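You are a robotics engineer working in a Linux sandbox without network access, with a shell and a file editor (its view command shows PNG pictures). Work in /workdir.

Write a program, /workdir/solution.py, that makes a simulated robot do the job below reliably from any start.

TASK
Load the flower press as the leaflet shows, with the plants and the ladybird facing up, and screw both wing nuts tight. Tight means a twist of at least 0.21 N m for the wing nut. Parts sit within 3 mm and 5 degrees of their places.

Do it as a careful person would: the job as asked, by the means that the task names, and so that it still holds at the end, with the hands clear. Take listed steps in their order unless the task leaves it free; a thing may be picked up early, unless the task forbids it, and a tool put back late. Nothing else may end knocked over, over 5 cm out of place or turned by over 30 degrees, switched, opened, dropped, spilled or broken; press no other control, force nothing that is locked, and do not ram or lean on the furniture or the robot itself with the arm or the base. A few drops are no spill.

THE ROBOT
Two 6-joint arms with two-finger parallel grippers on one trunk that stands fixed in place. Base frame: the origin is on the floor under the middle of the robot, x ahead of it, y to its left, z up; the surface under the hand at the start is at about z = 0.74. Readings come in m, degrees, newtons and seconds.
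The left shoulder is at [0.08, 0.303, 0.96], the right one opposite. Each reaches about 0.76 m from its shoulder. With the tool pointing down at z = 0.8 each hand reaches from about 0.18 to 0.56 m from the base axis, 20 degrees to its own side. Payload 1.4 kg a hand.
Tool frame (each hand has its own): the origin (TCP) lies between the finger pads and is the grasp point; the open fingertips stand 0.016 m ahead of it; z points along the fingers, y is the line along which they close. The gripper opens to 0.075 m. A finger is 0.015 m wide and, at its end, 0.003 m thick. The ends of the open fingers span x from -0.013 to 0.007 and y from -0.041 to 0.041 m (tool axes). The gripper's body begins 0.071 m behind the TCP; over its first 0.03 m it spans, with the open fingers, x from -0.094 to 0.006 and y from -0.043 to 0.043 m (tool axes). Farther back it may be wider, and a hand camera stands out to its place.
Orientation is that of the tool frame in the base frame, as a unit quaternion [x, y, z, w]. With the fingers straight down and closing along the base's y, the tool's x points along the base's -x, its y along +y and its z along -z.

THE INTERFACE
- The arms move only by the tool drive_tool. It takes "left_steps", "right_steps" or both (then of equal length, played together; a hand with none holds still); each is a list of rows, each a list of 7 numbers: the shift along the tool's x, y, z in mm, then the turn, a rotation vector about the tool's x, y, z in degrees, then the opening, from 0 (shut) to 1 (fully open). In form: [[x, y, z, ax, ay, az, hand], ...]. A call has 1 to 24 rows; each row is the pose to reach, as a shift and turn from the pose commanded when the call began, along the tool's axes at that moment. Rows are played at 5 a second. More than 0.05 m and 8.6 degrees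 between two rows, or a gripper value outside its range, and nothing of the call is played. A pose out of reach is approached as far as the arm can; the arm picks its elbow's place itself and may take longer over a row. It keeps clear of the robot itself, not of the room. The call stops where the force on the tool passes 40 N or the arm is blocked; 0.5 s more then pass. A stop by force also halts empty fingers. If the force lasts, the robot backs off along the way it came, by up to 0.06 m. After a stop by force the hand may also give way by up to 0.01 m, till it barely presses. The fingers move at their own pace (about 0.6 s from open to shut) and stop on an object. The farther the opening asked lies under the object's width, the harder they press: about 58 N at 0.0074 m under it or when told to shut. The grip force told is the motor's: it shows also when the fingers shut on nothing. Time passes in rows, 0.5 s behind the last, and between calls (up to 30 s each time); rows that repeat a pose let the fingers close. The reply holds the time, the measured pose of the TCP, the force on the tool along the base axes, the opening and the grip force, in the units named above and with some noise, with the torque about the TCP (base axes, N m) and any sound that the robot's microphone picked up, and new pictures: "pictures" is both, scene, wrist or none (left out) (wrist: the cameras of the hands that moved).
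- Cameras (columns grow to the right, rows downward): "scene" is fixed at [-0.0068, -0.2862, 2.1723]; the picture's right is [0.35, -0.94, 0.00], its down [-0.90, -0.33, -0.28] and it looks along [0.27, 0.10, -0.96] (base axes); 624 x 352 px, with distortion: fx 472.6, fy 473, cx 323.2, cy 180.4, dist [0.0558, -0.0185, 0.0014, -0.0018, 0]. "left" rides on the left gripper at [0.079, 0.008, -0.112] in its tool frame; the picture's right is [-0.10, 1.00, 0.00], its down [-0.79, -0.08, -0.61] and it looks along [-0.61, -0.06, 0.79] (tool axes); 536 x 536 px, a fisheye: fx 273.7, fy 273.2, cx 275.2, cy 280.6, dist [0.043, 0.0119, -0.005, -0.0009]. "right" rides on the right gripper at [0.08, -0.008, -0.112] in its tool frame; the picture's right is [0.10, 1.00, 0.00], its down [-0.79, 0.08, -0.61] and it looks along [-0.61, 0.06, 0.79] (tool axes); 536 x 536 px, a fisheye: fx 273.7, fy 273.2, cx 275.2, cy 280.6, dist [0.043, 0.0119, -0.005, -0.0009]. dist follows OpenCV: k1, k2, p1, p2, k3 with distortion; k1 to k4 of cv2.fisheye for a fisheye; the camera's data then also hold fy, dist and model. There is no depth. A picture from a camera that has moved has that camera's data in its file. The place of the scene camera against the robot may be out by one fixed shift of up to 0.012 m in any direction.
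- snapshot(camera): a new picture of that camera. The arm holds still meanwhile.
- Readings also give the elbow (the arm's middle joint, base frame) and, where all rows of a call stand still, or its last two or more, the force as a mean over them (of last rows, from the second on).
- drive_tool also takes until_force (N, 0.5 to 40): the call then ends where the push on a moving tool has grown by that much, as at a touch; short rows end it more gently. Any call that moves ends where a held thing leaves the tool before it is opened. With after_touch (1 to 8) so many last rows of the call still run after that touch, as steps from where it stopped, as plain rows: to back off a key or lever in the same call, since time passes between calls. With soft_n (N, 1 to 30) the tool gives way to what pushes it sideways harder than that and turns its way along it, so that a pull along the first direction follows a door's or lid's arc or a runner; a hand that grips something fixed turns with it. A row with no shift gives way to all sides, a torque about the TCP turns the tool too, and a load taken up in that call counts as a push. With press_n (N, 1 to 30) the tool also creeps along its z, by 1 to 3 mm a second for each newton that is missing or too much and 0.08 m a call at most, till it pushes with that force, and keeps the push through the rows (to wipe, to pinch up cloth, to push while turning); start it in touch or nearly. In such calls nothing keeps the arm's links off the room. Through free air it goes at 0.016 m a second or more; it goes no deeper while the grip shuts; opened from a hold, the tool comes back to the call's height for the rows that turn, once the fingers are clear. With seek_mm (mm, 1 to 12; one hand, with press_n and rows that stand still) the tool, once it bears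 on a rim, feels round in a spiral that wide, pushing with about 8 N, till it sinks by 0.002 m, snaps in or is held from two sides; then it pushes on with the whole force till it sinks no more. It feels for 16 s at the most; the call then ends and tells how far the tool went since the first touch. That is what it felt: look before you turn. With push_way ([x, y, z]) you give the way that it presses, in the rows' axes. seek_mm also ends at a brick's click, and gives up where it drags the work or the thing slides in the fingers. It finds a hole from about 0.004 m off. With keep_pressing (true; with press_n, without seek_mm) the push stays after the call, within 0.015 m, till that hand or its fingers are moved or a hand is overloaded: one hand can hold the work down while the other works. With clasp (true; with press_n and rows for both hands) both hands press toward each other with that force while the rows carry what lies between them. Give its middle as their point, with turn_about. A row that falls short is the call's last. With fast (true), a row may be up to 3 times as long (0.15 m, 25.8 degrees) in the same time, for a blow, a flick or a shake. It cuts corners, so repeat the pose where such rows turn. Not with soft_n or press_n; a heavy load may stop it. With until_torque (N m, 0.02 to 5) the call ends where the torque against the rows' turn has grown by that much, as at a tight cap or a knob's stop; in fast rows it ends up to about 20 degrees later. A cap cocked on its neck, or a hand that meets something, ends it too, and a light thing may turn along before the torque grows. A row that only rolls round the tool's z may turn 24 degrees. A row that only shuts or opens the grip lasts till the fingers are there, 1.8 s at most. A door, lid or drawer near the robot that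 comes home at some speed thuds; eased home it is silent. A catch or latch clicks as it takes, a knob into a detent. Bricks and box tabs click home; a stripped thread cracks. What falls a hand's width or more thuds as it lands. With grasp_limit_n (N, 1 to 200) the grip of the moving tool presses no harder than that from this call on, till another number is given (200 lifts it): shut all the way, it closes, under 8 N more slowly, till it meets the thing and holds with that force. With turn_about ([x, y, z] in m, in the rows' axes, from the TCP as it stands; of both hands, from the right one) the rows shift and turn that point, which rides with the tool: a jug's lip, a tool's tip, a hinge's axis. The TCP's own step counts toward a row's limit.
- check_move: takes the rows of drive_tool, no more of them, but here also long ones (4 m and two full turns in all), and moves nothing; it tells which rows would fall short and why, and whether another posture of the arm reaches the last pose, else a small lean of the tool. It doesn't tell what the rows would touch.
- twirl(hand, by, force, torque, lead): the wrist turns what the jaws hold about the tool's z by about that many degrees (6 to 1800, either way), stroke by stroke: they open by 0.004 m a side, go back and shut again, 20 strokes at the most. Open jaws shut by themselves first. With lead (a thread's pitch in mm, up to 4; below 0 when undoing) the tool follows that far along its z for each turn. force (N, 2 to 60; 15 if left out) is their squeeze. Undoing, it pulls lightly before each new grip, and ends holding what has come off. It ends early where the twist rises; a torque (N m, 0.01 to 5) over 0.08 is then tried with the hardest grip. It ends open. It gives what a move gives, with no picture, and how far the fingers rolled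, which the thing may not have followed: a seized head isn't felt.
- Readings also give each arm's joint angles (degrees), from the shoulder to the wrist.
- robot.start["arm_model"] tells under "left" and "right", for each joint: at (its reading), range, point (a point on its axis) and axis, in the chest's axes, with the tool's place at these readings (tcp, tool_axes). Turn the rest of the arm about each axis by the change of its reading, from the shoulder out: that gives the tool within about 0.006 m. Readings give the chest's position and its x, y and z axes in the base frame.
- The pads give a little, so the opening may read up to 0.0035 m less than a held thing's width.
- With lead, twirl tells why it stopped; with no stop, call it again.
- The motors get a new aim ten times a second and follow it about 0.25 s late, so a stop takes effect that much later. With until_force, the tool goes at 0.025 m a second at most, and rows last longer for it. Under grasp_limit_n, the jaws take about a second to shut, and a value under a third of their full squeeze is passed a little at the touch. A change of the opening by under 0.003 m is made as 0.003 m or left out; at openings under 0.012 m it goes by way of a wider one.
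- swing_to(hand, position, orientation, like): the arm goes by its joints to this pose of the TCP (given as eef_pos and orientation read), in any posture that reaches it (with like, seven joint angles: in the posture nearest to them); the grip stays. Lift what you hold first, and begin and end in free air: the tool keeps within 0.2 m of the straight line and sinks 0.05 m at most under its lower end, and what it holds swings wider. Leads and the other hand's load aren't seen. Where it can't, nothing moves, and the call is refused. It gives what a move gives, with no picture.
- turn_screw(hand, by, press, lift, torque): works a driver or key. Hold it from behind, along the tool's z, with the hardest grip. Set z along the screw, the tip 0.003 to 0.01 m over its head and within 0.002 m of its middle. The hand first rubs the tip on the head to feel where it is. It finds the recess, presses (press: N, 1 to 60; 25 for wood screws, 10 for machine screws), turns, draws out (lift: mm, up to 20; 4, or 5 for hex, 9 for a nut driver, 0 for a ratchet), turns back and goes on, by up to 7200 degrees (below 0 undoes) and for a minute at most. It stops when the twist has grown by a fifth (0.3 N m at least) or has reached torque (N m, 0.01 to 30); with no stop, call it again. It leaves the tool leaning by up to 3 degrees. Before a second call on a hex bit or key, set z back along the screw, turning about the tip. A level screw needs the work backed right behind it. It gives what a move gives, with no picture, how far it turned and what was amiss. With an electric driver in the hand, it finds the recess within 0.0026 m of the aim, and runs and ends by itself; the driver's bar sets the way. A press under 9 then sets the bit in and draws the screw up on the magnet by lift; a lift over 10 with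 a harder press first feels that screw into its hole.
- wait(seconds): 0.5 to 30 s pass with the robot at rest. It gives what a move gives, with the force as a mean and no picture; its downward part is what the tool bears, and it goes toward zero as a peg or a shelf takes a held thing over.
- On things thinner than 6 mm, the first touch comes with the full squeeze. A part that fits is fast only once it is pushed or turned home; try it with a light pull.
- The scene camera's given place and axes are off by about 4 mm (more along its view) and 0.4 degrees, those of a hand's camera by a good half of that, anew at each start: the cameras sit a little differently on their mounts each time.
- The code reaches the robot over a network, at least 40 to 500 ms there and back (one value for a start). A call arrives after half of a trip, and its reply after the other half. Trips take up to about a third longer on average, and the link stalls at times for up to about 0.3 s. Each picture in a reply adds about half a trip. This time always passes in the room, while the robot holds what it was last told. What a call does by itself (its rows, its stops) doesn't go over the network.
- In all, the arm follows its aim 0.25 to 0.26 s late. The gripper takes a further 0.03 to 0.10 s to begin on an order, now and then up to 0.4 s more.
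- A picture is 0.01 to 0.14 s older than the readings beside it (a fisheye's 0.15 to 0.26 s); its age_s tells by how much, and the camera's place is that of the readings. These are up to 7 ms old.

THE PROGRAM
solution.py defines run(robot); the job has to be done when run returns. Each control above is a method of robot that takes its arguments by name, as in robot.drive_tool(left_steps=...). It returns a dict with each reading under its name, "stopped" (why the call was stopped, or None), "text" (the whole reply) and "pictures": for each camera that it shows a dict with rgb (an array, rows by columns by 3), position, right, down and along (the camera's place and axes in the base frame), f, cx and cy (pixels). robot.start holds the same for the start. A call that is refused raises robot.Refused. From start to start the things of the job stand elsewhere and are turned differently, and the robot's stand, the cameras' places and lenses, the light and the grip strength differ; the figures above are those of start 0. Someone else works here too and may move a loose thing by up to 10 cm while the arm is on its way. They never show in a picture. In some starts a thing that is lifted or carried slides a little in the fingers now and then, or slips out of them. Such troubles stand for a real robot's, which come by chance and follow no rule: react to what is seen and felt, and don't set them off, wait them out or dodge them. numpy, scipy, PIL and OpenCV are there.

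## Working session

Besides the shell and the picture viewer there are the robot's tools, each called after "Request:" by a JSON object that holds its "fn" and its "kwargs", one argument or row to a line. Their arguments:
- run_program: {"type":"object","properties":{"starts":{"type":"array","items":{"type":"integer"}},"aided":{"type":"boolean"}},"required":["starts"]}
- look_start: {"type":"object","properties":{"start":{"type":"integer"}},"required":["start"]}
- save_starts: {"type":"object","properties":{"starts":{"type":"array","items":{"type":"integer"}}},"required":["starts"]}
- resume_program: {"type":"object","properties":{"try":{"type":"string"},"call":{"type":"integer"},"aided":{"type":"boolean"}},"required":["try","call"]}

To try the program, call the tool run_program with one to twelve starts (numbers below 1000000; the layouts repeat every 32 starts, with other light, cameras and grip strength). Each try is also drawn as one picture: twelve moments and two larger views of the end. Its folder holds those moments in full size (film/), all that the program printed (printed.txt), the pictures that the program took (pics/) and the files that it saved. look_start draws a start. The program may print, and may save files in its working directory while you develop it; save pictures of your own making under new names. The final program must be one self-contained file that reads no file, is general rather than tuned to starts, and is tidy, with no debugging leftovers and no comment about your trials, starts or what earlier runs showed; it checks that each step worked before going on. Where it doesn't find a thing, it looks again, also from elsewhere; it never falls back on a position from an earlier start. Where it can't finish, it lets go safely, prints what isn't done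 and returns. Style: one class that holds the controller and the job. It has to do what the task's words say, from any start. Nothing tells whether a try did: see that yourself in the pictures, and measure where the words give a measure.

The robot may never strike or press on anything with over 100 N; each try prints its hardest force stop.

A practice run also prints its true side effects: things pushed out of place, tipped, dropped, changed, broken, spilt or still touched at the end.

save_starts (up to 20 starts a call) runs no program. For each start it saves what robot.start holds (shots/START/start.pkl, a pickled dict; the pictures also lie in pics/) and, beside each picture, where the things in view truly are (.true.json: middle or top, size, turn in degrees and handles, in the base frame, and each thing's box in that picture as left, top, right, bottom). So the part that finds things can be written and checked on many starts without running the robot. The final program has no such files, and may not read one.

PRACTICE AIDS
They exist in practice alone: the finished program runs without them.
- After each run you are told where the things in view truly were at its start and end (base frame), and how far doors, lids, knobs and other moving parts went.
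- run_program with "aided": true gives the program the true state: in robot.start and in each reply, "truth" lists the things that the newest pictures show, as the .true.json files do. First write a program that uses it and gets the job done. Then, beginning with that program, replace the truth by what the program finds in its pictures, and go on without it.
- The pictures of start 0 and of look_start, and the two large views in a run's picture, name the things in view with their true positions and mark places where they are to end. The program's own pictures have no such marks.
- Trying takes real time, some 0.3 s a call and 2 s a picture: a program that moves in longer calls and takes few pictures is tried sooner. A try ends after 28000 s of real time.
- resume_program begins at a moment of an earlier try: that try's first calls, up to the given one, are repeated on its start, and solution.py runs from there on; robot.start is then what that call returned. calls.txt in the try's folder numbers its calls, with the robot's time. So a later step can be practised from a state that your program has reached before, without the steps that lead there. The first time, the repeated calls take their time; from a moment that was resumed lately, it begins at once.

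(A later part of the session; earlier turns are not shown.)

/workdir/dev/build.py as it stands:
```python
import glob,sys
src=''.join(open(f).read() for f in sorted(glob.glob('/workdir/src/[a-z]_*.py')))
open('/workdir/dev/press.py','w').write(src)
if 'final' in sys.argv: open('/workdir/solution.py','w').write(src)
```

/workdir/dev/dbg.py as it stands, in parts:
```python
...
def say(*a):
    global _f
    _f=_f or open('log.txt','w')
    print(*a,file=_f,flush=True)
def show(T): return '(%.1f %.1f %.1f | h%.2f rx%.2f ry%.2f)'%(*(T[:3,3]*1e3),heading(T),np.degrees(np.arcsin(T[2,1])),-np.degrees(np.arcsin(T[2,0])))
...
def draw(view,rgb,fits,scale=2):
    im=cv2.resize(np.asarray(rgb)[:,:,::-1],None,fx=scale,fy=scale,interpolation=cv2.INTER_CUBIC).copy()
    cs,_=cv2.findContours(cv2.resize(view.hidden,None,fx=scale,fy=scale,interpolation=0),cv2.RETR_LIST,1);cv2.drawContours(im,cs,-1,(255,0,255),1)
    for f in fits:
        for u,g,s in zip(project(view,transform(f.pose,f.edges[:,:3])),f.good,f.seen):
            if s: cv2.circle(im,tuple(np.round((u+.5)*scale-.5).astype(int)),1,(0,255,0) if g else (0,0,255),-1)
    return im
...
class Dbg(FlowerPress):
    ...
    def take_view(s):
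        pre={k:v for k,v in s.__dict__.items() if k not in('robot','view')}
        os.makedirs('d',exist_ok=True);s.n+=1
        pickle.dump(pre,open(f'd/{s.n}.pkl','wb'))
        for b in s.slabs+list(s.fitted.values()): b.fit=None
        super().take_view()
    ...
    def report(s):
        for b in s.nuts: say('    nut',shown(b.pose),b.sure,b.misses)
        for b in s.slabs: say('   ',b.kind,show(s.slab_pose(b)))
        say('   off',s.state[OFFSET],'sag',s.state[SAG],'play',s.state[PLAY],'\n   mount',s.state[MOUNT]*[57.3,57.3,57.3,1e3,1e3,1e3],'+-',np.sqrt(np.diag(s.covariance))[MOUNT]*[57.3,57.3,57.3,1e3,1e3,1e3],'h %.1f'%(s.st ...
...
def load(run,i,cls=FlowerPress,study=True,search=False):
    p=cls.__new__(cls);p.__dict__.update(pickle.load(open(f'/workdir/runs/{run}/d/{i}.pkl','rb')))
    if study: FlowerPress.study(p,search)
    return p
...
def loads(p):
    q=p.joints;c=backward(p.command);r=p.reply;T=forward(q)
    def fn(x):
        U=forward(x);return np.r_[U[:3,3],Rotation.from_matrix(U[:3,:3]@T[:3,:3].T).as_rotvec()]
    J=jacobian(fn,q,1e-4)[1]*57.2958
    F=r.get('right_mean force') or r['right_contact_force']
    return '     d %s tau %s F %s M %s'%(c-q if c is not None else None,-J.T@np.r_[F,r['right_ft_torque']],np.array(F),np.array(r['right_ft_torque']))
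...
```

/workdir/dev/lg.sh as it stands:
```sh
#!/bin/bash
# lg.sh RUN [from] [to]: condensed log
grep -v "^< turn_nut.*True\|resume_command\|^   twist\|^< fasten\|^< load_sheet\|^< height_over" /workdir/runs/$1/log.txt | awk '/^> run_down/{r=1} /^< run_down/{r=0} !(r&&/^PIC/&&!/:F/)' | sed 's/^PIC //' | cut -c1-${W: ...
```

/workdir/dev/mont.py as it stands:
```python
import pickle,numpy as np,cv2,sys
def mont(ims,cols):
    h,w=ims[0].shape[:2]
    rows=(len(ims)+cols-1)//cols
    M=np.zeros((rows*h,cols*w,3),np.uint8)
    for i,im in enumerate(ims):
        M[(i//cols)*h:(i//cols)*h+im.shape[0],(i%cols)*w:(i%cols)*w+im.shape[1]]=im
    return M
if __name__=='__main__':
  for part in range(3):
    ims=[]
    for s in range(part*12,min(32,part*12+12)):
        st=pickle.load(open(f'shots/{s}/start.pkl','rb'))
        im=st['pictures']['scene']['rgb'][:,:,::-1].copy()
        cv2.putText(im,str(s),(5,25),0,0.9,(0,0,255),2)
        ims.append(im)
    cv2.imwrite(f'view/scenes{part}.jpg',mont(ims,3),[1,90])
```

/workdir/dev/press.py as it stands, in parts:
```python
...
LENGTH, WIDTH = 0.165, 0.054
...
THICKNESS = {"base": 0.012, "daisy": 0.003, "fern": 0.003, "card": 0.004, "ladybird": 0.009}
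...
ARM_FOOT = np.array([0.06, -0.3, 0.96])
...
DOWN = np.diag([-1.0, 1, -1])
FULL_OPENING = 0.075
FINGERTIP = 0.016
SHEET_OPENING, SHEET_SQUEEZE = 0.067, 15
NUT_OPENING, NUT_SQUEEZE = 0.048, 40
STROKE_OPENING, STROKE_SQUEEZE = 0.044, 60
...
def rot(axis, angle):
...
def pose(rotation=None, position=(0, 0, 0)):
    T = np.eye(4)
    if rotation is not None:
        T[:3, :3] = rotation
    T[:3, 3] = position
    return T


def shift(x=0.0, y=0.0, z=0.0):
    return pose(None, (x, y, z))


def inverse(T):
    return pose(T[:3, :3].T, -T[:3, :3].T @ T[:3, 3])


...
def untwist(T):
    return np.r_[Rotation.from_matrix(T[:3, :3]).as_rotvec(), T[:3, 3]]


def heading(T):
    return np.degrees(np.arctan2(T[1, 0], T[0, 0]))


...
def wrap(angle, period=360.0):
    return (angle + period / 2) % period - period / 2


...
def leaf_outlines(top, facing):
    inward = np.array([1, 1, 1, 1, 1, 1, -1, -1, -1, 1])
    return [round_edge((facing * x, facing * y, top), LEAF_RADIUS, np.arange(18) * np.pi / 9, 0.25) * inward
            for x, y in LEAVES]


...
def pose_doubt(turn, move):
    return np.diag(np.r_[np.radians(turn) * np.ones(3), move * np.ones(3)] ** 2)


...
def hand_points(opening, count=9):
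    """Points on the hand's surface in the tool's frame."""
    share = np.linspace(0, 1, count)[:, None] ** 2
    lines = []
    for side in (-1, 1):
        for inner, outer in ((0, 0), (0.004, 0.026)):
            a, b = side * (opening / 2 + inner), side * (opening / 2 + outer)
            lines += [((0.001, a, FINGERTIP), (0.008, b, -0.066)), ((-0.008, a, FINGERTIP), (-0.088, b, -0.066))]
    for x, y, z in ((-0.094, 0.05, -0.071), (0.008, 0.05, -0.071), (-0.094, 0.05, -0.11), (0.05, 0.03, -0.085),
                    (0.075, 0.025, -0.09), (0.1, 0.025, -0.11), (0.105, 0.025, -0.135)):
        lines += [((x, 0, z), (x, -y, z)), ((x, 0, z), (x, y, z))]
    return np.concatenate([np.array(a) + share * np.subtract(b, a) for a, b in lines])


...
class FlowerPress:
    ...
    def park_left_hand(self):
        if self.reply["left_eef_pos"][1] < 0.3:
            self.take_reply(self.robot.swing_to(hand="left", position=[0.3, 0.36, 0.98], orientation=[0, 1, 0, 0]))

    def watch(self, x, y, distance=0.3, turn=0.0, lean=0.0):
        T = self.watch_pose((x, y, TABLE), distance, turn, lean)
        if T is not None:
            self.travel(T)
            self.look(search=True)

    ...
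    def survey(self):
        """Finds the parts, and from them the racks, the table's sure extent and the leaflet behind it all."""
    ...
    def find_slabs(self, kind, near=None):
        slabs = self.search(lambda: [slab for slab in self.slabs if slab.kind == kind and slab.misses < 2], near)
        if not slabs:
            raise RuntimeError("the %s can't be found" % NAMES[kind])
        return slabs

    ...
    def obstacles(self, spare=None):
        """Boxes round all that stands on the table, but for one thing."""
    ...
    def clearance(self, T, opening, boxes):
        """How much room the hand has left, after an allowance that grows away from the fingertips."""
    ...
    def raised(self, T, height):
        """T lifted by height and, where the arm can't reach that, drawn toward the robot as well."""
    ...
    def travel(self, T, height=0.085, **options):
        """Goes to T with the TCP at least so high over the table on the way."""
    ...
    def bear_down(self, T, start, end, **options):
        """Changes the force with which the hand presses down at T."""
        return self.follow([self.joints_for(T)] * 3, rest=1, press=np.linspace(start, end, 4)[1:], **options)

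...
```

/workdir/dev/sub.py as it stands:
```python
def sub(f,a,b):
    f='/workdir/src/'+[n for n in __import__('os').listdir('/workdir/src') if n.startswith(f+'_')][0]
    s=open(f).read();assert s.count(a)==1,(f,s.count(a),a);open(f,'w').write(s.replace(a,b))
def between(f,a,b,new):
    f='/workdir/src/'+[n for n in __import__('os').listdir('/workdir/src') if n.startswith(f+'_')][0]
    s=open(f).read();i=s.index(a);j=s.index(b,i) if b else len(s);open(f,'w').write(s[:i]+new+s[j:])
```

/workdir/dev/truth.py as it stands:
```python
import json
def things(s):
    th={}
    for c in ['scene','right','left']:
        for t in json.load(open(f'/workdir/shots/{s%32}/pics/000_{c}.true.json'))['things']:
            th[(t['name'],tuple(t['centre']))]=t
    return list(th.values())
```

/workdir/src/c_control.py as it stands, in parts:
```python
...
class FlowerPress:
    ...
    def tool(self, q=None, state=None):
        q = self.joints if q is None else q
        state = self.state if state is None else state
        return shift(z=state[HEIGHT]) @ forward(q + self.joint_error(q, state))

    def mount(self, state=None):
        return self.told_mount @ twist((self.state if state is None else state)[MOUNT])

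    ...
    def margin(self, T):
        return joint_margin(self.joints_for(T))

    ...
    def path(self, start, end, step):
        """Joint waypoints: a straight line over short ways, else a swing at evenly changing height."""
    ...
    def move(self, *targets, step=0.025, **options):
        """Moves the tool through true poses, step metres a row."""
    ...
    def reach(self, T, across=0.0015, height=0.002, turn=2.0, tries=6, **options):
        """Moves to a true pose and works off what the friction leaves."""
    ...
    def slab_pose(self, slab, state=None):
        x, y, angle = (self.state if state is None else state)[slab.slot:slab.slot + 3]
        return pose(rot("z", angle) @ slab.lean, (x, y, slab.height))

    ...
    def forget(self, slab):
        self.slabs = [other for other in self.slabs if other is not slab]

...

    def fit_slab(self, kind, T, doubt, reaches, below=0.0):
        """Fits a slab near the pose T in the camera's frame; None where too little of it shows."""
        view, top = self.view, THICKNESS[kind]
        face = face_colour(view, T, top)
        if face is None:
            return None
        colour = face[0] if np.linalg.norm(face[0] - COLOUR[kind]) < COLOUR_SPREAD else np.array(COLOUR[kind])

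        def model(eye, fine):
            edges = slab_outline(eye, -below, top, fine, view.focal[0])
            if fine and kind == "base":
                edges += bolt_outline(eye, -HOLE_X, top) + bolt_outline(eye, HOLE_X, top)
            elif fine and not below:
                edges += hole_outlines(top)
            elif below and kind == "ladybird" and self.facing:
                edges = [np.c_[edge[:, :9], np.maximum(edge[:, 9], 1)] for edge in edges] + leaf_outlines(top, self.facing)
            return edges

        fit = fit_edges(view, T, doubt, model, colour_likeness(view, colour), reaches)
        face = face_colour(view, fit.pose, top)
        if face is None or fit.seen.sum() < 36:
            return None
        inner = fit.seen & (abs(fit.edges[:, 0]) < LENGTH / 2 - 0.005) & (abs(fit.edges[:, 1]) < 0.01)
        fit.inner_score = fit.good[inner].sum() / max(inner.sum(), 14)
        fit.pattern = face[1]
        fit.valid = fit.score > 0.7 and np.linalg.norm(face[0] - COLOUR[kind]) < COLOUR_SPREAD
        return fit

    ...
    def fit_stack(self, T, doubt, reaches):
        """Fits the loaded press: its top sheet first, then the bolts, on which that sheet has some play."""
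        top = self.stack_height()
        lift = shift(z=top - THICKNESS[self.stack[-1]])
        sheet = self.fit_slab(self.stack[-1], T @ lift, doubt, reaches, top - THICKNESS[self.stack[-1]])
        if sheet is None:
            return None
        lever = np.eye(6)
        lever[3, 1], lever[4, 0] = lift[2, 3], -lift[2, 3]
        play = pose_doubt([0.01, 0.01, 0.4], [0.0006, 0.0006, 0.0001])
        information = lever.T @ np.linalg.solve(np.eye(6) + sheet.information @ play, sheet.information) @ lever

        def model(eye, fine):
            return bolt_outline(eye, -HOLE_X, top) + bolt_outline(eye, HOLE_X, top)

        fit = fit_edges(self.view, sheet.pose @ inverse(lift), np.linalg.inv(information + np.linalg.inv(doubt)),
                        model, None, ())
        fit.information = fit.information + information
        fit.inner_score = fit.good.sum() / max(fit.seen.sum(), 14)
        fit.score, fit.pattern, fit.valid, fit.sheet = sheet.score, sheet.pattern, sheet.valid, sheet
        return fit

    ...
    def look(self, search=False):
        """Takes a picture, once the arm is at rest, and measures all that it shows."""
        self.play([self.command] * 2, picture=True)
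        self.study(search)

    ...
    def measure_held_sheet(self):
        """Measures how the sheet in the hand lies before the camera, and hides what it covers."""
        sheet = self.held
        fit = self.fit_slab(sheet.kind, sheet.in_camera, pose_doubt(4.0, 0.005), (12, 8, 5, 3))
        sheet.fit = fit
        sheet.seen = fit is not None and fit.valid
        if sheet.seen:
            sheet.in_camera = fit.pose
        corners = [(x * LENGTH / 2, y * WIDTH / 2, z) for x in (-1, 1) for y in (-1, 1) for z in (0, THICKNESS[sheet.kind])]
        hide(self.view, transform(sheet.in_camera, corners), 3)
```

```bash
cd /workdir && nproc; for r in 030_start0 031_start39 031_start40 031_start41 031_start50 033_start39; do echo $r $(stat -c %y runs/$r/d/*.pkl | sort | sed -n '1p;$p' | cut -c12-19) $(tail -1 runs/$r/calls.txt | cut -c1-60); tail -2 runs/$r/printed.txt; done; ls runs/031_start39 | head -20
```

```text
2
030_start0 02:23:32 02:38:22 523 1318.7 s drive_tool
[np.float64(0.34356242766535056), np.float64(0.2903984001388677)]
['daisy', 'card', 'fern', 'card', 'ladybird'] 523 113 889.6642479896545
031_start39 03:03:12 03:12:36 360 761.9 s drive_tool
Not done: a wing nut couldn't be stood up. 5 of 5 sheets are loaded and 0 of 2 wing nuts are tight.
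['daisy', 'card', 'fern', 'card', 'ladybird'] 360 57 579 s
031_start40 03:03:12 03:05:10 73 176.0 s drive_tool
Not done: the corrugated card can't be got at. 1 of 5 sheets are loaded and 0 of 2 wing nuts are tight.
['daisy'] 73 16 128 s
031_start41 03:03:12 03:03:44 20 53.9 s drive_tool
Not done: the daisy blotter can't be got at. 0 of 5 sheets are loaded and 0 of 2 wing nuts are tight.
[] 20 6 41 s
031_start50 03:03:12 03:08:32 176 359.9 s drive_tool
Not done: the ladybird board can't be got at. 4 of 5 sheets are loaded and 0 of 2 wing nuts are tight.
['daisy', 'card', 'fern', 'card'] 176 32 326 s
033_start39 03:49:04 03:52:29 380 749.7 s drive_tool
calls.txt
d
end.pkl
film
film.png
log.txt
pics
printed.txt
solution.py
```

```bash
cd /workdir && W=170 dev/lg.sh 031_start40; ls runs/031_start40/film; cat dev/sh.py
```

```text
> survey 0
1 c 2 t4 card:T(0.96,1) base:T(1.00,3) card:T(1.00,0) nut:T(0.96,69) B 462 -176 -7
2 c 4 t10 base:N card:T(0.90,3) fern:T(0.94,0) nut:T(0.97,78) B 461 -176 -7
3 c 6 t16 card:T(0.91,1) base:T(0.85,1) card:T(0.98,1) fern:T(0.99,1) dais:T(0.96,0) lady:T(0.96,0) nut:T(0.92,74) nut:T(0.94,76) B 459 -176 -7
4 c 8 t21 card:T(0.95,6) base:T(0.93,6) dais:T(0.95,1) lady:T(0.86,2) B 460 -176 -7
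< survey 8 None
> load_sheet 8 daisy
5 c 10 t27 card:T(0.95,3) base:T(1.00,6) dais:T(0.96,10) lady:T(0.96,11) B 464 -175 -7
< pick_sheet 15 True
  call 16 t 40.8 tool (498.2 -58.8 818.8 | h63.16 rx0.67 ry-7.79) w 0.031 F [3.6, 3.0, 0.0] -0.01 stopped in row 6 (right hand): the held thing left the tool; the comma 
6 c 17 t42 card:T(0.95,2) base:T(0.94,2) lady:T(0.90,2) dais:F(0.50,-1) B 463 -175 -7
< thread_sheet 17 False
7 c 22 t52 card:T(0.94,2) base:T(0.90,1) lady:T(0.91,1) B 463 -175 -7
8 c 24 t58 card:T(0.94,1) base:T(0.94,5) lady:T(0.94,2) dais:T(0.93,2) B 463 -175 -7
9 c 26 t63 card:T(0.98,1) base:T(1.00,11) lady:T(0.98,7) dais:T(0.96,3) B 463 -174 -7
< pick_sheet 30 True
10 c 33 t80 card:T(1.00,3) base:T(0.97,3) nut:T(0.99,76) nut:T(0.92,73) dais:T(0.94,-1) B 463 -173 -7
11 c 35 t86 card:T(0.95,0) base:N card:T(0.94,8) lady:T(0.96,1) dais:T(0.91,-1) B 462 -174 -7
< thread_sheet 42 True
12 c 45 t107 card:T(0.97,1) base:T(0.98,3) card:T(0.93,10) lady:T(0.97,0) B 462 -174 -7
< sits_on_press 45 True
> load_sheet 45 card
13 c 47 t113 base:N card:T(0.93,17) fern:T(0.93,2) B 463 -174 -7
< pick_sheet 53 True
  call 54 t 130.5 tool (453.5 -230.2 818.0 | h-6.90 rx0.38 ry0.42) w 0.0268 F [1.1, 0.6, 0.3] -0.01 stopped in row 16 (right hand): the held thing left the tool; the comm
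14 c 55 t132 card:T(0.90,4) base:T(1.00,3) fern:T(0.99,2) lady:T(0.96,4) nut:T(0.99,76) card:F(0.18,-1) B 463 -174 -7
< thread_sheet 55 False
15 c 60 t144 card:T(0.95,11) base:T(1.00,3) lady:T(0.92,3) B 464 -174 -7
< pick_sheet 66 True
16 c 68 t163 base:T(1.00,5) card:T(0.94,-1) nut:T(0.97,83) card:F(0.67,-1) B 464 -174 -7
< thread_sheet 68 False
> put_away 70
< put_away 72 None
    nut (475.3 -274.3 745.6 | h-150.0 tilt 87.8 roll 1.1) True 1
    nut (482.7 -362.5 746.5 | h28.0 tilt 90.8 roll 0.4) True 0
    base (463.6 -173.6 740.0 | h-6.95 rx0.00 ry-0.00)
    fern (611.6 -529.3 752.0 | h-100.97 rx0.00 ry-0.00)
    ladybird (600.0 -46.4 752.0 | h-96.62 rx0.00 ry-0.00)
    card (489.1 -261.2 746.4 | h-25.07 rx-19.60 ry0.24)
   off [ 0.00  1.10 -0.65  2.56  0.92  0.37] sag [ 0.00  0.03  0.25  0.29  1.30  0.00] play [-0.14 -0.02 -0.05 -0.03 -0.02 -0.01] 
   mount [ 0.06 -0.02 -0.11  1.16  0.95 -1.32] +- [ 0.11  0.18  0.22  0.68  0.88  0.96] h 2.2 lag [-0.21 -1.45 -0.98 -0.70 -0.61 -0.58] [ 0.11  1.24  0.71  0.47  0.51  0.
00_0s.png
01_14s.png
02_31s.png
03_44s.png
04_57s.png
05_71s.png
06_91s.png
07_103s.png
08_119s.png
09_134s.png
10_161s.png
11_176s.png
import sys,cv2,pickle,numpy as np
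sys.path.insert(0,'/workdir/dev')
from mont import mont
# sh.py RUN 1,2,3 [cols] [crop x0,y0,x1,y1] [scale] [raw]
run=sys.argv[1];idx=sys.argv[2].split(',');cols=int(sys.argv[3]) if len(sys.argv)>3 else 2
c=[int(x) for x in sys.argv[4].split(',')] if len(sys.argv)>4 else [0,0,536,400]
sc=float(sys.argv[5]) if len(sys.argv)>5 else 1
ims=[]
for i in idx:
    if 'raw' in sys.argv:
        import press
        im=np.ascontiguousarray(pickle.load(open(f'/workdir/runs/{run}/d/{i}.pkl','rb'))['reply']['pictures']['right']['rgb'][c[1]:c[3],c[0]:c[2],::-1]);im=cv2.resize(im,None,fx=sc,fy=sc,interpolation=cv2.INTER_CUBIC)
    else:
        im=cv2.imread(f'/workdir/runs/{run}/d/{i}.jpg')[2*c[1]:2*c[3],2*c[0]:2*c[2]];im=cv2.resize(im,None,fx=sc/2,fy=sc/2,interpolation=cv2.INTER_AREA if sc<2 else cv2.INTER_CUBIC)
    cv2.putText(im,i,(4,16),0,.6,(0,255,255),2);ims.append(im)
cv2.imwrite('/workdir/view/a.jpg',mont(ims,cols),[1,92])
```

View /workdir/runs/031_start40/film.png

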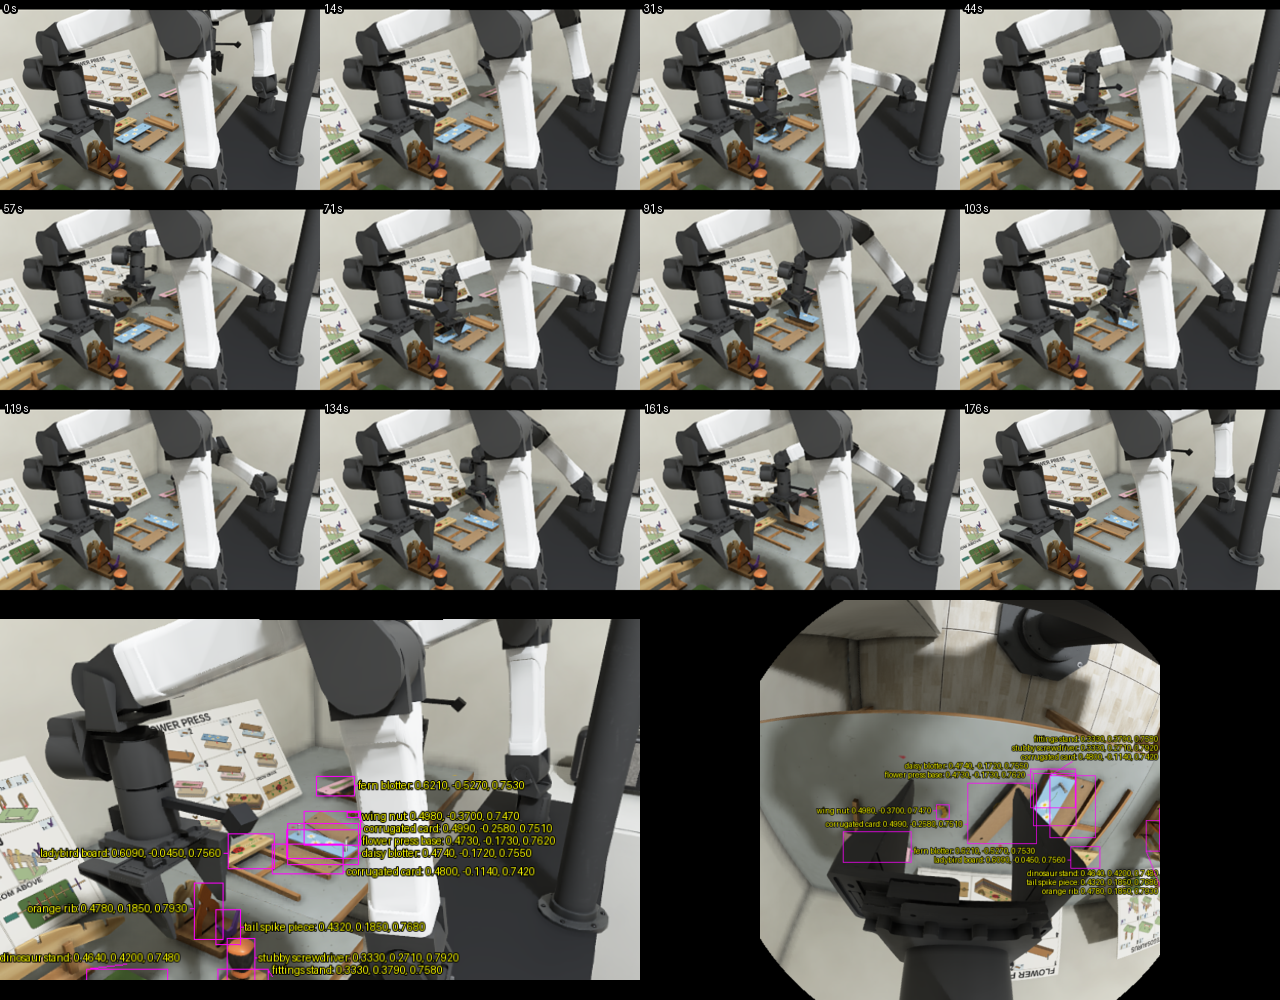

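```bash
cd /workdir && python dev/sh.py 031_start40 14,15,16 3 0,0,536,420 0.95; cp view/a.jpg view/b.jpg; W=130 dev/lg.sh 031_start50 | tail -32 | cut -c1-150; python dev/sh.py 031_start50 27,28,32 3 0,0,536,420 0.95; python -c "
import cv2,numpy as np
cv2.imwrite('view/a.jpg',np.vstack([cv2.imread('view/b.jpg'),cv2.imread('view/a.jpg')]))"
```

```text
21 c 117 t236 base:T(0.99,1) lady:T(0.99,1) B 572 -298 -3
< sits_on_press 117 True
> load_sheet 117 card
22 c 119 t241 base:N card:T(1.00,2) lady:T(0.95,2) B 572 -298 -3
< pick_sheet 123 True
23 c 125 t255 base:T(1.00,1) lady:T(0.96,1) card:T(0.85,-1) B 572 -298 -3
24 c 127 t260 base:N lady:T(0.98,3) card:T(0.93,-1) B 572 -298 -3
< thread_sheet 138 True
25 c 141 t283 base:T(0.96,5) lady:T(0.98,1) B 570 -299 -2
< sits_on_press 141 True
> load_sheet 141 ladybird
26 c 143 t288 base:N lady:T(1.00,3) B 570 -299 -2
< pick_sheet 153 True
27 c 155 t311 base:T(0.97,2) lady:F(0.68,-1) B 570 -299 -2
< thread_sheet 155 False
28 c 159 t319 base:T(0.99,8) lady:T(0.96,-1) B 569 -299 -2
> slide_sheet 159 ladybird 
29 c 162 t327 base:T(0.78,13) lady:F(0.54,-1) B 570 -299 -2
30 c 165 t335 base:T(0.99,1) lady:T(0.97,-1) B 570 -299 -2
< slide_sheet 165 None
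> slide_sheet 165 ladybird 
31 c 167 t340 base:N B 570 -299 -2
32 c 173 t352 base:T(0.98,7) lady:T(0.95,-1) B 571 -299 -2
< slide_sheet 173 None
> put_away 173
< put_away 175 None
    nut (379.2 -414.1 747.2 | h-96.1 tilt 89.3 roll 1.0) True 0
    nut (373.6 -277.4 748.2 | h9.5 tilt 91.6 roll 0.5) True 0
    base (570.6 -298.8 740.0 | h-2.42 rx0.00 ry-0.00)
    ladybird (595.1 -240.7 746.7 | h-6.53 rx8.64 ry-1.78)
   off [-0.22 -0.42  0.69 -1.42  1.19 -1.63] sag [ 0.00  0.06  0.10  0.31  1.39  0.00] play [-0.10 -0.03 -0.03 -0.03 -0.07 -0.03] 
   mount [-0.01 -0.12  0.05 -1.66  2.91 -0.82] +- [ 0.12  0.18  0.23  0.68  0.78  0.80] h 1.0 lag [-0.21 -1.59 -0.73 -0.56 -0.68 -
```

View /workdir/view/a.jpg

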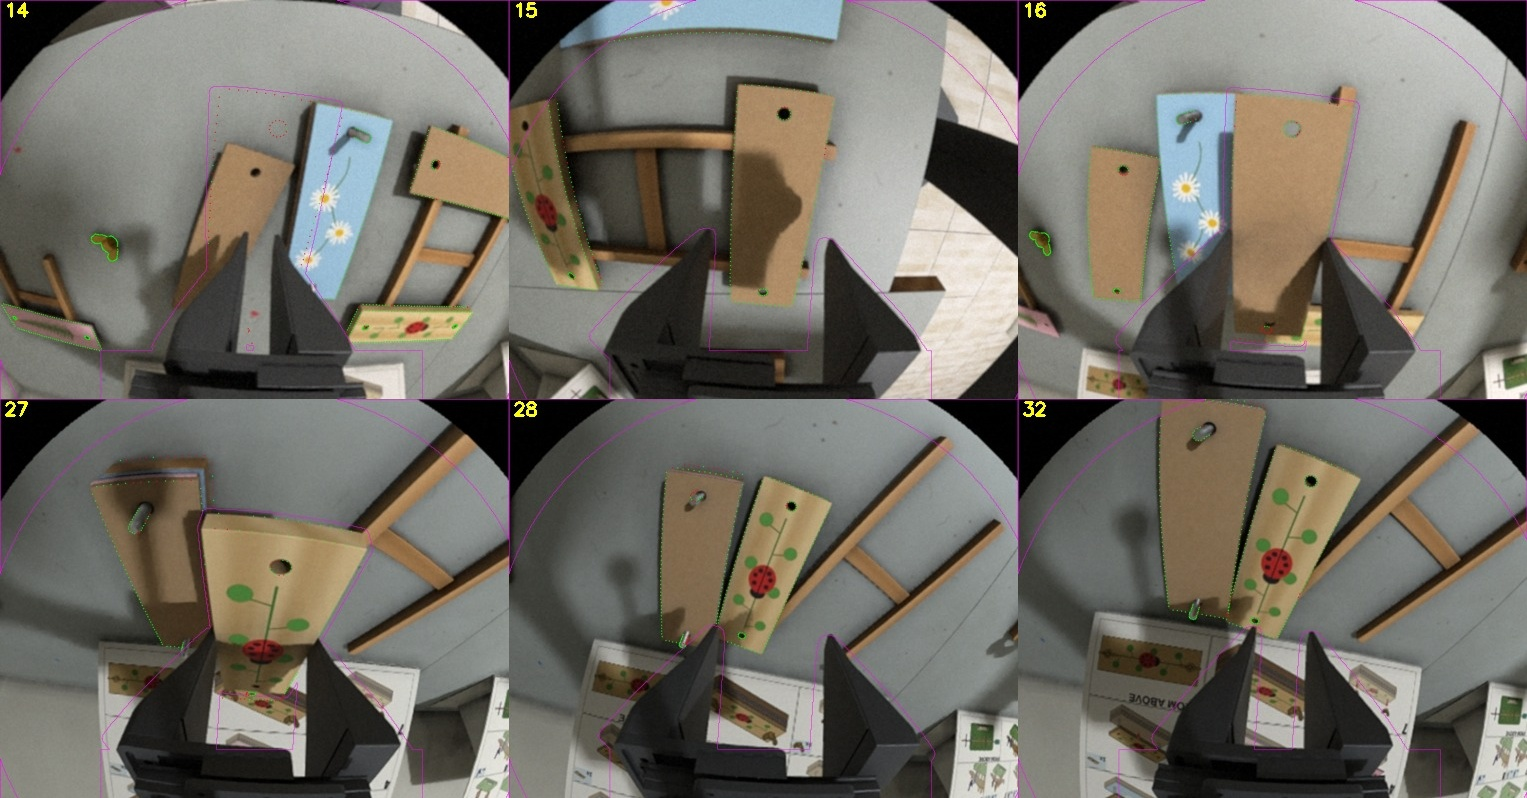

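```bash
cd /workdir && cat > dev/h2.py <<'E'
import sys;sys.path.insert(0,'/workdir/dev')
from dbg import *
from mont import mont
ims=[]
for run,i in (('031_start40',16),('031_start50',27),('031_start50',23)):
    p=load(run,i,study=False);held=p.held;p.held=None;p.take_view()
    T0=held.in_camera;print(run,i,held.kind,show(p.mount()@T0@pose(DOWN)))
    res=[]
    for dx,pitch in itertools.product((0,-.008,.008,-.016,.016),(0,-8,8)):
        f=p.fit_slab(held.kind,T0@pose(rot('y',pitch),(dx,0,0)),pose_doubt(4.0,.005),(12,8,5,3))
        d=untwist(inverse(T0)@f.pose);res.append((f.score,f.inner_score,dx,pitch,d*[57,57,57,1e3,1e3,1e3],f))
    for r in sorted(res,key=lambda r:-r[0])[:4]+res[:1]: print('  %.2f %.2f'%r[:2],*r[2:5])
    for f in (res[0][-1],max(res,key=lambda r:r[0])[-1]):
        ims.append(draw(p.view,p.reply['pictures']['right']['rgb'],[f])[160:760,360:820])
cv2.imwrite('view/a.jpg',mont(ims[:4],4))
E
python dev/h2.py
```

```text
031_start40 16 card (-3.1 0.2 11.4 | h-179.91 rx0.05 ry-0.17)
  0.95 0.86 0 -8 [ 0.92 -0.28  0.15 -0.84 -1.29 -6.18]
  0.70 0.61 0 0 [-1.61  3.11 -0.06 -1.02 -1.06 -3.43]
  0.68 0.57 0 8 [-0.50  3.13  0.05 -1.00 -1.22 -3.29]
  0.65 0.18 -0.016 0 [ -0.89  -1.55   0.22 -16.18  -1.35  -7.24]
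  0.70 0.61 0 0 [-1.61  3.11 -0.06 -1.02 -1.06 -3.43]
031_start50 27 ladybird (-1.1 0.9 19.8 | h-179.74 rx0.03 ry-29.75)
  0.68 0.61 0 0 [ 1.77  2.81 -1.61 -0.67  2.30  3.60]
  0.68 0.61 -0.008 8 [ 1.78  2.82 -1.62 -0.69  2.29  3.59]
  0.67 0.57 0 8 [ 1.73  2.81 -1.60 -0.68  2.29  3.58]
  0.44 0.43 -0.008 -8 [ -1.11  -3.30   1.59 -11.79   1.89   2.13]
  0.68 0.61 0 0 [ 1.77  2.81 -1.61 -0.67  2.30  3.60]
031_start50 23 card (-2.2 -0.9 12.1 | h-179.80 rx-0.11 ry-9.97)
  0.86 0.93 0 0 [ 0.24  0.36  0.08 -0.01 -1.30  0.09]
  0.58 0.29 -0.016 0 [ -2.40   1.41  -0.20 -16.69  -0.91   0.76]
  0.58 0.50 0 -8 [ 1.14 -2.41  1.01  0.50 -2.26 -2.56]
  0.57 0.14 -0.008 0 [-4.03  0.33  0.10 -7.77 -1.15 -0.32]
  0.86 0.93 0 0 [ 0.24  0.36  0.08 -0.01 -1.30  0.09]
```

View /workdir/view/a.jpg

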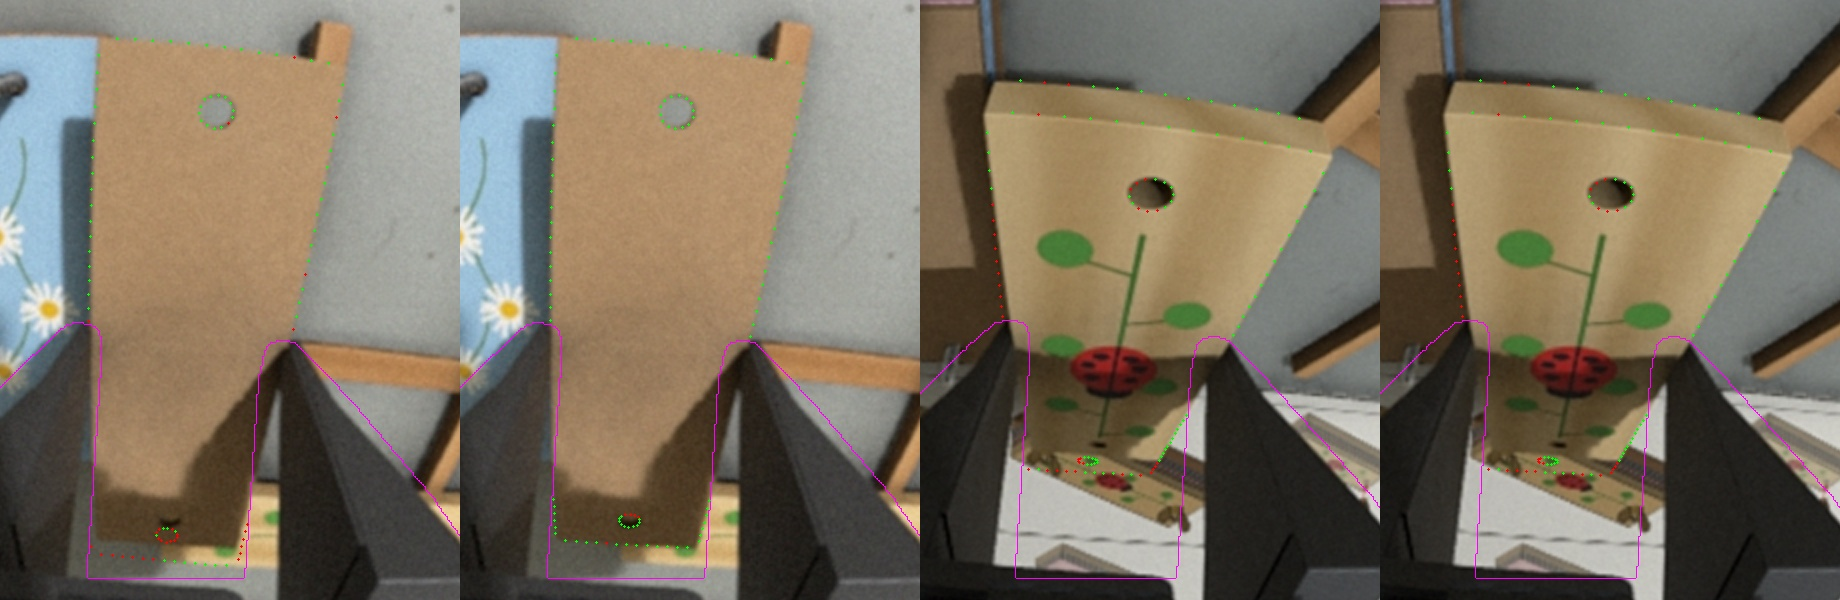

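```bash
cd /workdir && ls runs | tr '\n' ' '; grep -l -i "drag\|slide" runs/*/solution.py; head -30 dev/pull.py; cat dev/far.py
```

```text
002_start1 004_start0 005_start0 006_start0 006_start28 006_start3 007_start0 008_start0 009_start0 010_start0 011_start0 012_start0 012_start3 013_start0 014_start0 015_start0 016_start0 017_start0 017_start9 018_start0 019_start0 020_start0 021_start0 022_start0 023_start0 024_start0 025_start0 026_start0 027_start0 028_start0 029_start0 030_start0 031_start39 031_start40 031_start41 031_start50 032_start39 033_start39 import sys;sys.path.insert(0,'/workdir/dev')
from dbg import *
from mont import mont
ims=[]
for i in (59,60,63,64,65):
    p=load('026_start0',i);nut=p.held
    p0=load('026_start0',i,study=False)
    B=p0.slab_pose(p0.base);N=(p0.camera()@nut.in_camera)[:3,3];side=-1
    print(i,'nut-bolt',(N-p0.on_bolt(side,0)[:3,3])*1e3)
    for hang in (0,1):
        if hang:
            lift=N[2]-(TABLE+BOLT_TOP-.0025)
            H=B@shift(-side*LENGTH/2)@pose(rot('y',-side*np.degrees(lift/(LENGTH/2+HOLE_X))))@shift(side*LENGTH/2)
            H=shift(*(N-transform(H,[side*HOLE_X,0,BOLT_TOP-.0025])))@H
        else: H=B
        for dbt,re in ((pose_doubt(1.5,.0015),(5,3)),(pose_doubt(3,.004),(8,5,3))):
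            f=p.fit_stack(inverse(p0.camera())@H,dbt,re)
            print('   ',hang,'%.2f'%f.score,transform(inverse(f.pose),nut.in_camera[:3,3])*1e3,shown(p0.camera()@f.pose))
        if i==64: ims.append(draw(p.view,p.reply['pictures']['right']['rgb'],[f,f.sheet,nut.fit])[100:800])
cv2.imwrite('view/a.jpg',mont(ims,2),[1,90])
import sys;sys.path.insert(0,'/workdir/dev')
from dbg import *
from truth import things
KIND={'flower press base':'base','daisy blotter':'daisy','fern blotter':'fern','corrugated card':'card','ladybird board':'ladybird'}
def world(s):
    r=SimpleNamespace(start=pickle.load(open(f'/workdir/shots/{s}/start.pkl','rb')))
    p=FlowerPress(r);p.state[:30]=0
    for t in things(s):
        k=KIND.get(t['name'])
        if k:
            b=SimpleNamespace(kind=k,flat=True,seen=True,misses=0)
            if any(np.linalg.norm(p.slab_pose(o)[:2,3]-t['centre'][:2])<.01 for o in p.slabs): continue
            p.place_slab(b,pose(rot('z',t['yaw']),(*t['centre'][:2],TABLE+(k!='base')*REST_HEIGHT)))
            if k=='base': p.base=b
            else: p.rests.append(p.slab_pose(b))
        elif t['name']=='wing nut':
            p.nuts.append(SimpleNamespace(kind='nut',pose=pose(rot('z',t['yaw']),(*t['centre'][:2],TABLE))@pose(rot('x',90),(0,.009,.0067)),sure=True,misses=0,seen=True))
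    p.footprints=[transform(T,[x*LENGTH/2,y*WIDTH/2,0])[:2] for T in p.rests for x in(-1,1) for y in(-1,1)]
    return p
if __name__=='__main__':
  for s in range(32):
    p=world(s);out=[]
    for k in LEAFLET:
        L=[b for b in p.slabs if b.kind==k]
        b=min(L,key=lambda b:p.slab_pose(b)[1,3]);T=p.slab_pose(b);pl=p.plan_sheet(b,T)
        front=[o.kind[0] for o in p.slabs if o is not b and o.kind!='base' and np.linalg.norm(p.slab_pose(o)[:2,3]-T[:2,3])<.1 and p.slab_pose(o)[0,3]<T[0,3]]
        r=np.hypot(*(T[:3,3]-ARM_FOOT)[:2])
        if pl is None or pl.cost>4: out.append('%s r%.2f %s front%s'%(k,r,'NONE' if pl is None else '%.1f'%pl.cost,front))
        if pl is not None and p.turned is None: p.turned=pl.turned
        p.forget(b);p.stack.append(k)
    print(s,' | '.join(out))
```

```bash
cd /workdir && cat > /tmp/ed.py <<'E'
import sys;sys.path.insert(0,'/workdir/dev')
from sub import *
sub('a','FINGERTIP = 0.016\n','FINGERTIP = 0.016\nTIP_CORNERS = np.array([(-0.013, 0, FINGERTIP), (0.005, 0, FINGERTIP)])\n')
sub('b','lines += [((0.001, a, FINGERTIP), (0.008, b, -0.066)), ((-0.008, a, FINGERTIP), (-0.088, b, -0.066))]',
 'lines += [(corner + [0, a, 0], (x, b, -0.066)) for corner, x in zip(TIP_CORNERS, (-0.088, 0.008))]')
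sub('c','def fit_slab(self, kind, T, doubt, reaches, below=0.0):','def fit_slab(self, kind, T, doubt, reaches, below=0.0, facing=0):')
sub('c','''            elif below and kind == "ladybird" and self.facing:
                edges = [np.c_[edge[:, :9], np.maximum(edge[:, 9], 1)] for edge in edges] + leaf_outlines(top, self.facing)
''','''            elif facing and below:
                edges = [np.c_[edge[:, :9], np.maximum(edge[:, 9], 1)] for edge in edges]
            if facing and (fine or below):
                edges += leaf_outlines(top, facing)
''')
sub('c','doubt, reaches, top - THICKNESS[self.stack[-1]])','doubt, reaches, lift[2, 3], self.facing)')
between('c','        sheet = self.held\n        fit = self.fit_slab','        if sheet.seen:\n','''        sheet, fits = self.held, []
        slips = [pose(rot("y", pitch), (x, 0, z)) for x in (0, -0.008, 0.008, -0.016, 0.016)
                 for pitch, z in ((0, 0), (0, -0.005), (-7, 0), (7, 0))]
        doubt = pose_doubt([3, 5, 1.5], [0.005, 0.002, 0.005])
        for slip, reaches in itertools.product(slips, ((4,), (12, 8, 5, 3))):
            for facing in (-1, 1) if sheet.kind == "ladybird" else (0,):
                fit = self.fit_slab(sheet.kind, sheet.in_camera @ slip, doubt, reaches, facing=facing)
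                fits += [fit] if fit is not None and fit.valid else []
            if any(min(fit.score, fit.inner_score + 0.1) > 0.85 for fit in fits):
                break
        sheet.fit = max(fits, key=lambda fit: fit.score + 0.3 * fit.inner_score, default=None)
        sheet.seen = sheet.fit is not None
''')
sub('c','            sheet.in_camera = fit.pose\n','            sheet.in_camera = sheet.fit.pose\n')
E
python /tmp/ed.py && python dev/build.py && cat > dev/h3.py <<'E'
import sys,glob,time;sys.path.insert(0,'/workdir/dev')
from dbg import *
from mont import mont
ims=[]
for run in sys.argv[1:]:
  for i in range(1,60):
    try: p=load(run,i,study=False)
    except FileNotFoundError: break
    if p.held is None or p.held.kind=='nut' or abs(p.reply['right_width']-WIDTH)>.005: continue
    T0=p.held.in_camera;t=time.time();p.take_view();f=p.held.fit
    print(run,i,p.held.kind,None if f is None else ('%.2f %.2f'%(f.score,f.inner_score),untwist(inverse(T0)@f.pose)*[57,57,57,1e3,1e3,1e3]),'%.1fs'%(time.time()-t))
    if f is not None and p.held.kind=='ladybird': ims.append(draw(p.view,p.reply['pictures']['right']['rgb'],[f])[160:760,360:820])
cv2.imwrite('view/a.jpg',mont(ims[:4],4))
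E
python dev/h3.py 031_start39 031_start40 031_start50
```

```text
031_start39 6 daisy ('0.97 0.89', array([ 0.01,  0.26, -0.13, -0.21, -1.28,  0.63])) 0.0s
031_start39 7 daisy ('0.95 0.86', array([ 0.16,  0.06, -0.03, -0.09, -0.01, -0.12])) 0.0s
031_start39 10 card ('0.95 0.82', array([ 0.36, -0.26, -0.11, -0.38, -0.07,  0.46])) 0.0s
031_start39 11 card ('0.95 0.86', array([-0.22,  0.07,  0.01, -0.16,  0.04,  0.19])) 0.0s
031_start39 16 fern ('0.96 0.93', array([ 0.21, -0.12, -0.06,  0.19, -0.37,  0.21])) 0.0s
031_start39 17 fern ('0.97 0.93', array([ 0.03,  0.00, -0.01, -0.03,  0.02,  0.06])) 0.0s
031_start39 18 fern ('0.97 0.93', array([ 0.04,  0.20, -0.02,  0.04, -0.01, -0.04])) 0.0s
031_start39 19 fern ('0.96 0.89', array([-0.20,  0.02,  0.02, -0.07,  0.01,  0.02])) 0.0s
031_start39 20 fern ('0.97 0.89', array([ 0.03, -0.17,  0.00,  0.09,  0.02,  0.13])) 0.0s
031_start39 21 fern ('0.95 0.86', array([ 0.30,  0.00, -0.02, -0.03, -0.02,  0.01])) 0.0s
031_start39 22 fern ('0.98 0.93', array([-0.08, -0.11,  0.02,  0.05, -0.00, -0.02])) 0.0s
031_start39 23 fern ('0.96 0.89', array([ 0.01,  0.00, -0.02, -0.05,  0.00,  0.08])) 0.0s
031_start39 26 card ('0.96 0.89', array([-0.18,  0.36, -0.10, -0.49, -1.05,  0.52])) 0.0s
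031_start39 27 card ('0.97 0.89', array([ 0.52, -0.03, -0.02,  0.21,  0.05,  0.20])) 0.0s
031_start39 30 ladybird ('0.85 0.83', array([ 0.38,  0.04, -0.45, -0.49, -1.87,  0.50])) 1.7s
031_start39 31 ladybird ('0.84 0.81', array([ 0.38,  0.08, -0.06, -0.22,  0.05,  0.23])) 1.7s
031_start40 10 daisy ('0.94 0.79', array([ 0.66, -1.65,  0.28,  1.29, -3.17, -7.31])) 0.1s
031_start40 11 daisy ('0.92 0.71', array([-0.72,  0.22,  0.03, -0.10, -0.02, -0.13])) 0.8s
031_start40 16 card ('0.95 0.82', array([ 0.77, -0.32,  0.15, -0.83, -1.30, -6.14])) 0.1s
031_start50 6 daisy ('0.97 0.96', array([ 1.14,  0.08, -0.05, -0.30, -2.00,  0.58])) 0.0s
031_start50 7 daisy ('0.94 0.86', array([-0.92,  0.08, -0.02, -0.33,  0.01, -0.31])) 0.0s
031_start50 8 daisy ('0.97 0.89', array([ 0.88, -0.67, -0.05,  0.15, -0.03,  0.22])) 0.0s
031_start50 9 daisy ('0.95 0.89', array([-0.83,  0.05,  0.05, -0.14,  0.01, -0.20])) 0.0s
031_start50 12 card ('0.93 0.86', array([-0.64, -0.18, -0.16,  1.36,  1.25, -0.08])) 0.0s
031_start50 13 card ('0.97 0.89', array([ 0.04,  0.11,  0.00, -0.11,  0.03,  0.10])) 0.0s
031_start50 19 fern ('0.96 0.89', array([ 0.79, -0.12, -0.07, -1.69, -0.84,  0.20])) 0.0s
031_start50 20 fern ('0.94 0.82', array([-0.31, -0.04,  0.02, -0.07,  0.02, -0.05])) 0.0s
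031_start50 23 card ('0.85 0.93', array([ 0.36,  0.34,  0.09, -0.02, -1.31,  0.10])) 0.0s
031_start50 24 card ('0.94 0.82', array([ 0.10, -0.13,  0.06,  0.16,  0.06,  0.17])) 0.1s
031_start50 27 ladybird ('0.81 0.75', array([ 0.25,  0.16, -0.17, -0.69,  0.49,  0.05])) 1.7s
```

```bash
cd /workdir && cat > solution.py <<'E'
import sys;sys.path.insert(0,'/workdir/dev')
from dbg import *
import traceback,time
def drag(p,sheet,way,length,force,opening,inset=0.):
    T=p.slab_pose(sheet);top=T[2,3]+THICKNESS[sheet.kind]
    behind=np.degrees(np.arctan2(-way[1],-way[0]))
    for lean in range(0,75,5):
        R=rot('z',behind)@rot('y',-lean)@DOWN
        low=min(TIP_CORNERS@R.T,key=lambda c:c[2])
        start=pose(R,np.array([*(T[:3,3]+inset*way)[:2],top])-low);end=shift(*length*way)@start
        if min(p.margin(start),p.margin(end),p.margin(shift(z=.01)@start))>5 and p.clearance(shift(z=.002)@start,opening,p.obstacles())>0: break
    else:
        say('no lean');return sheet
    p.travel(p.raised(start,.03),grip=opening/FULL_OPENING);p.look()
    p.reach(p.raised(start,.005),.003,.002,3,step=.006)
    p.bear_down(start,0,force);say(' lean',lean,'force',force,loads(p),'z',(p.tool()[2,3]-start[2,3])*1e3)
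    p.move(end,step=.005,learn=False,press=force);say('   ',loads(p),'z',(p.tool()[2,3]-start[2,3])*1e3,'hand moved',(p.tool()-start)[:2,3]*1e3)
    p.move(p.raised(p.tool(),.03),step=.008,rest=0)
    p.forget(sheet);near=(T+end-start)[:2,3];p.watch(*near,.22)
    sheet=min(p.find_slabs(sheet.kind,near),key=lambda s:np.linalg.norm(p.slab_pose(s)[:2,3]-near))
    say('   DRAG',sheet.kind,'asked',way[:2]*length*1e3,'got',(p.slab_pose(sheet)-T)[:3,3]*1e3,'turn %.1f'%wrap(heading(p.slab_pose(sheet))-heading(T),180))
    return sheet
def run(robot):
    p=Dbg(robot)
    try:
        p.park_left_hand();p.survey();p.report()
        def get(k): return max([s for s in p.slabs if s.kind==k],key=lambda s:p.slab_pose(s)[1,3])
        def inward(s):
            T=p.slab_pose(s);return T[:3,1]*np.sign(T[:3,1]@(ARM_FOOT-T[:3,3]))
        s=get('card');drag(p,s,inward(s),.02,5,.05)
        s=get('daisy');drag(p,s,inward(s),.04,5,.05)
        s=get('ladybird');drag(p,s,inward(s),.04,6,.05,.012)
        s=get('card');s=drag(p,s,inward(s),.08,3,.05)
        s=drag(p,s,-p.slab_pose(s)[:3,0]*np.sign(p.slab_pose(s)[1,0]),.04,5,.035)
        s=get('daisy');drag(p,s,inward(s),.04,3,.05)
    except Exception:
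        say(traceback.format_exc());print(traceback.format_exc()[-300:])
E
python - <<'E'
import sys;sys.path.insert(0,'/workdir/dev')
from truth import *
for s in (31,9):
    print([(t['name'],t['centre'],t.get('size'),t['yaw']) for t in things(s) if 'rest' in t['name'] or t['name'] in ('ladybird board','daisy blotter','flower press base') or 'leaflet' in t['name']])
E
```

```text
[('flower press base', [0.574, -0.288, 0.762], [0.165, 0.054, 0.045], -178.0), ('daisy blotter', [0.599, -0.022, 0.753], [0.165, 0.054, 0.003], -65.0), ('ladybird board', [0.68, 0.017, 0.756], [0.165, 0.054, 0.009], -65.0)]
[('flower press base', [0.441, -0.333, 0.762], [0.165, 0.054, 0.045], -180.0), ('daisy blotter', [0.562, -0.066, 0.753], [0.165, 0.054, 0.003], -76.0), ('ladybird board', [0.649, -0.045, 0.756], [0.165, 0.054, 0.009], -76.0), ('drying rest', [0.562, -0.066, 0.746], [0.106, 0.25, 0.012], -76.0), ('drying rest', [0.542, -0.463, 0.746], [0.106, 0.16, 0.012], -76.0)]
```

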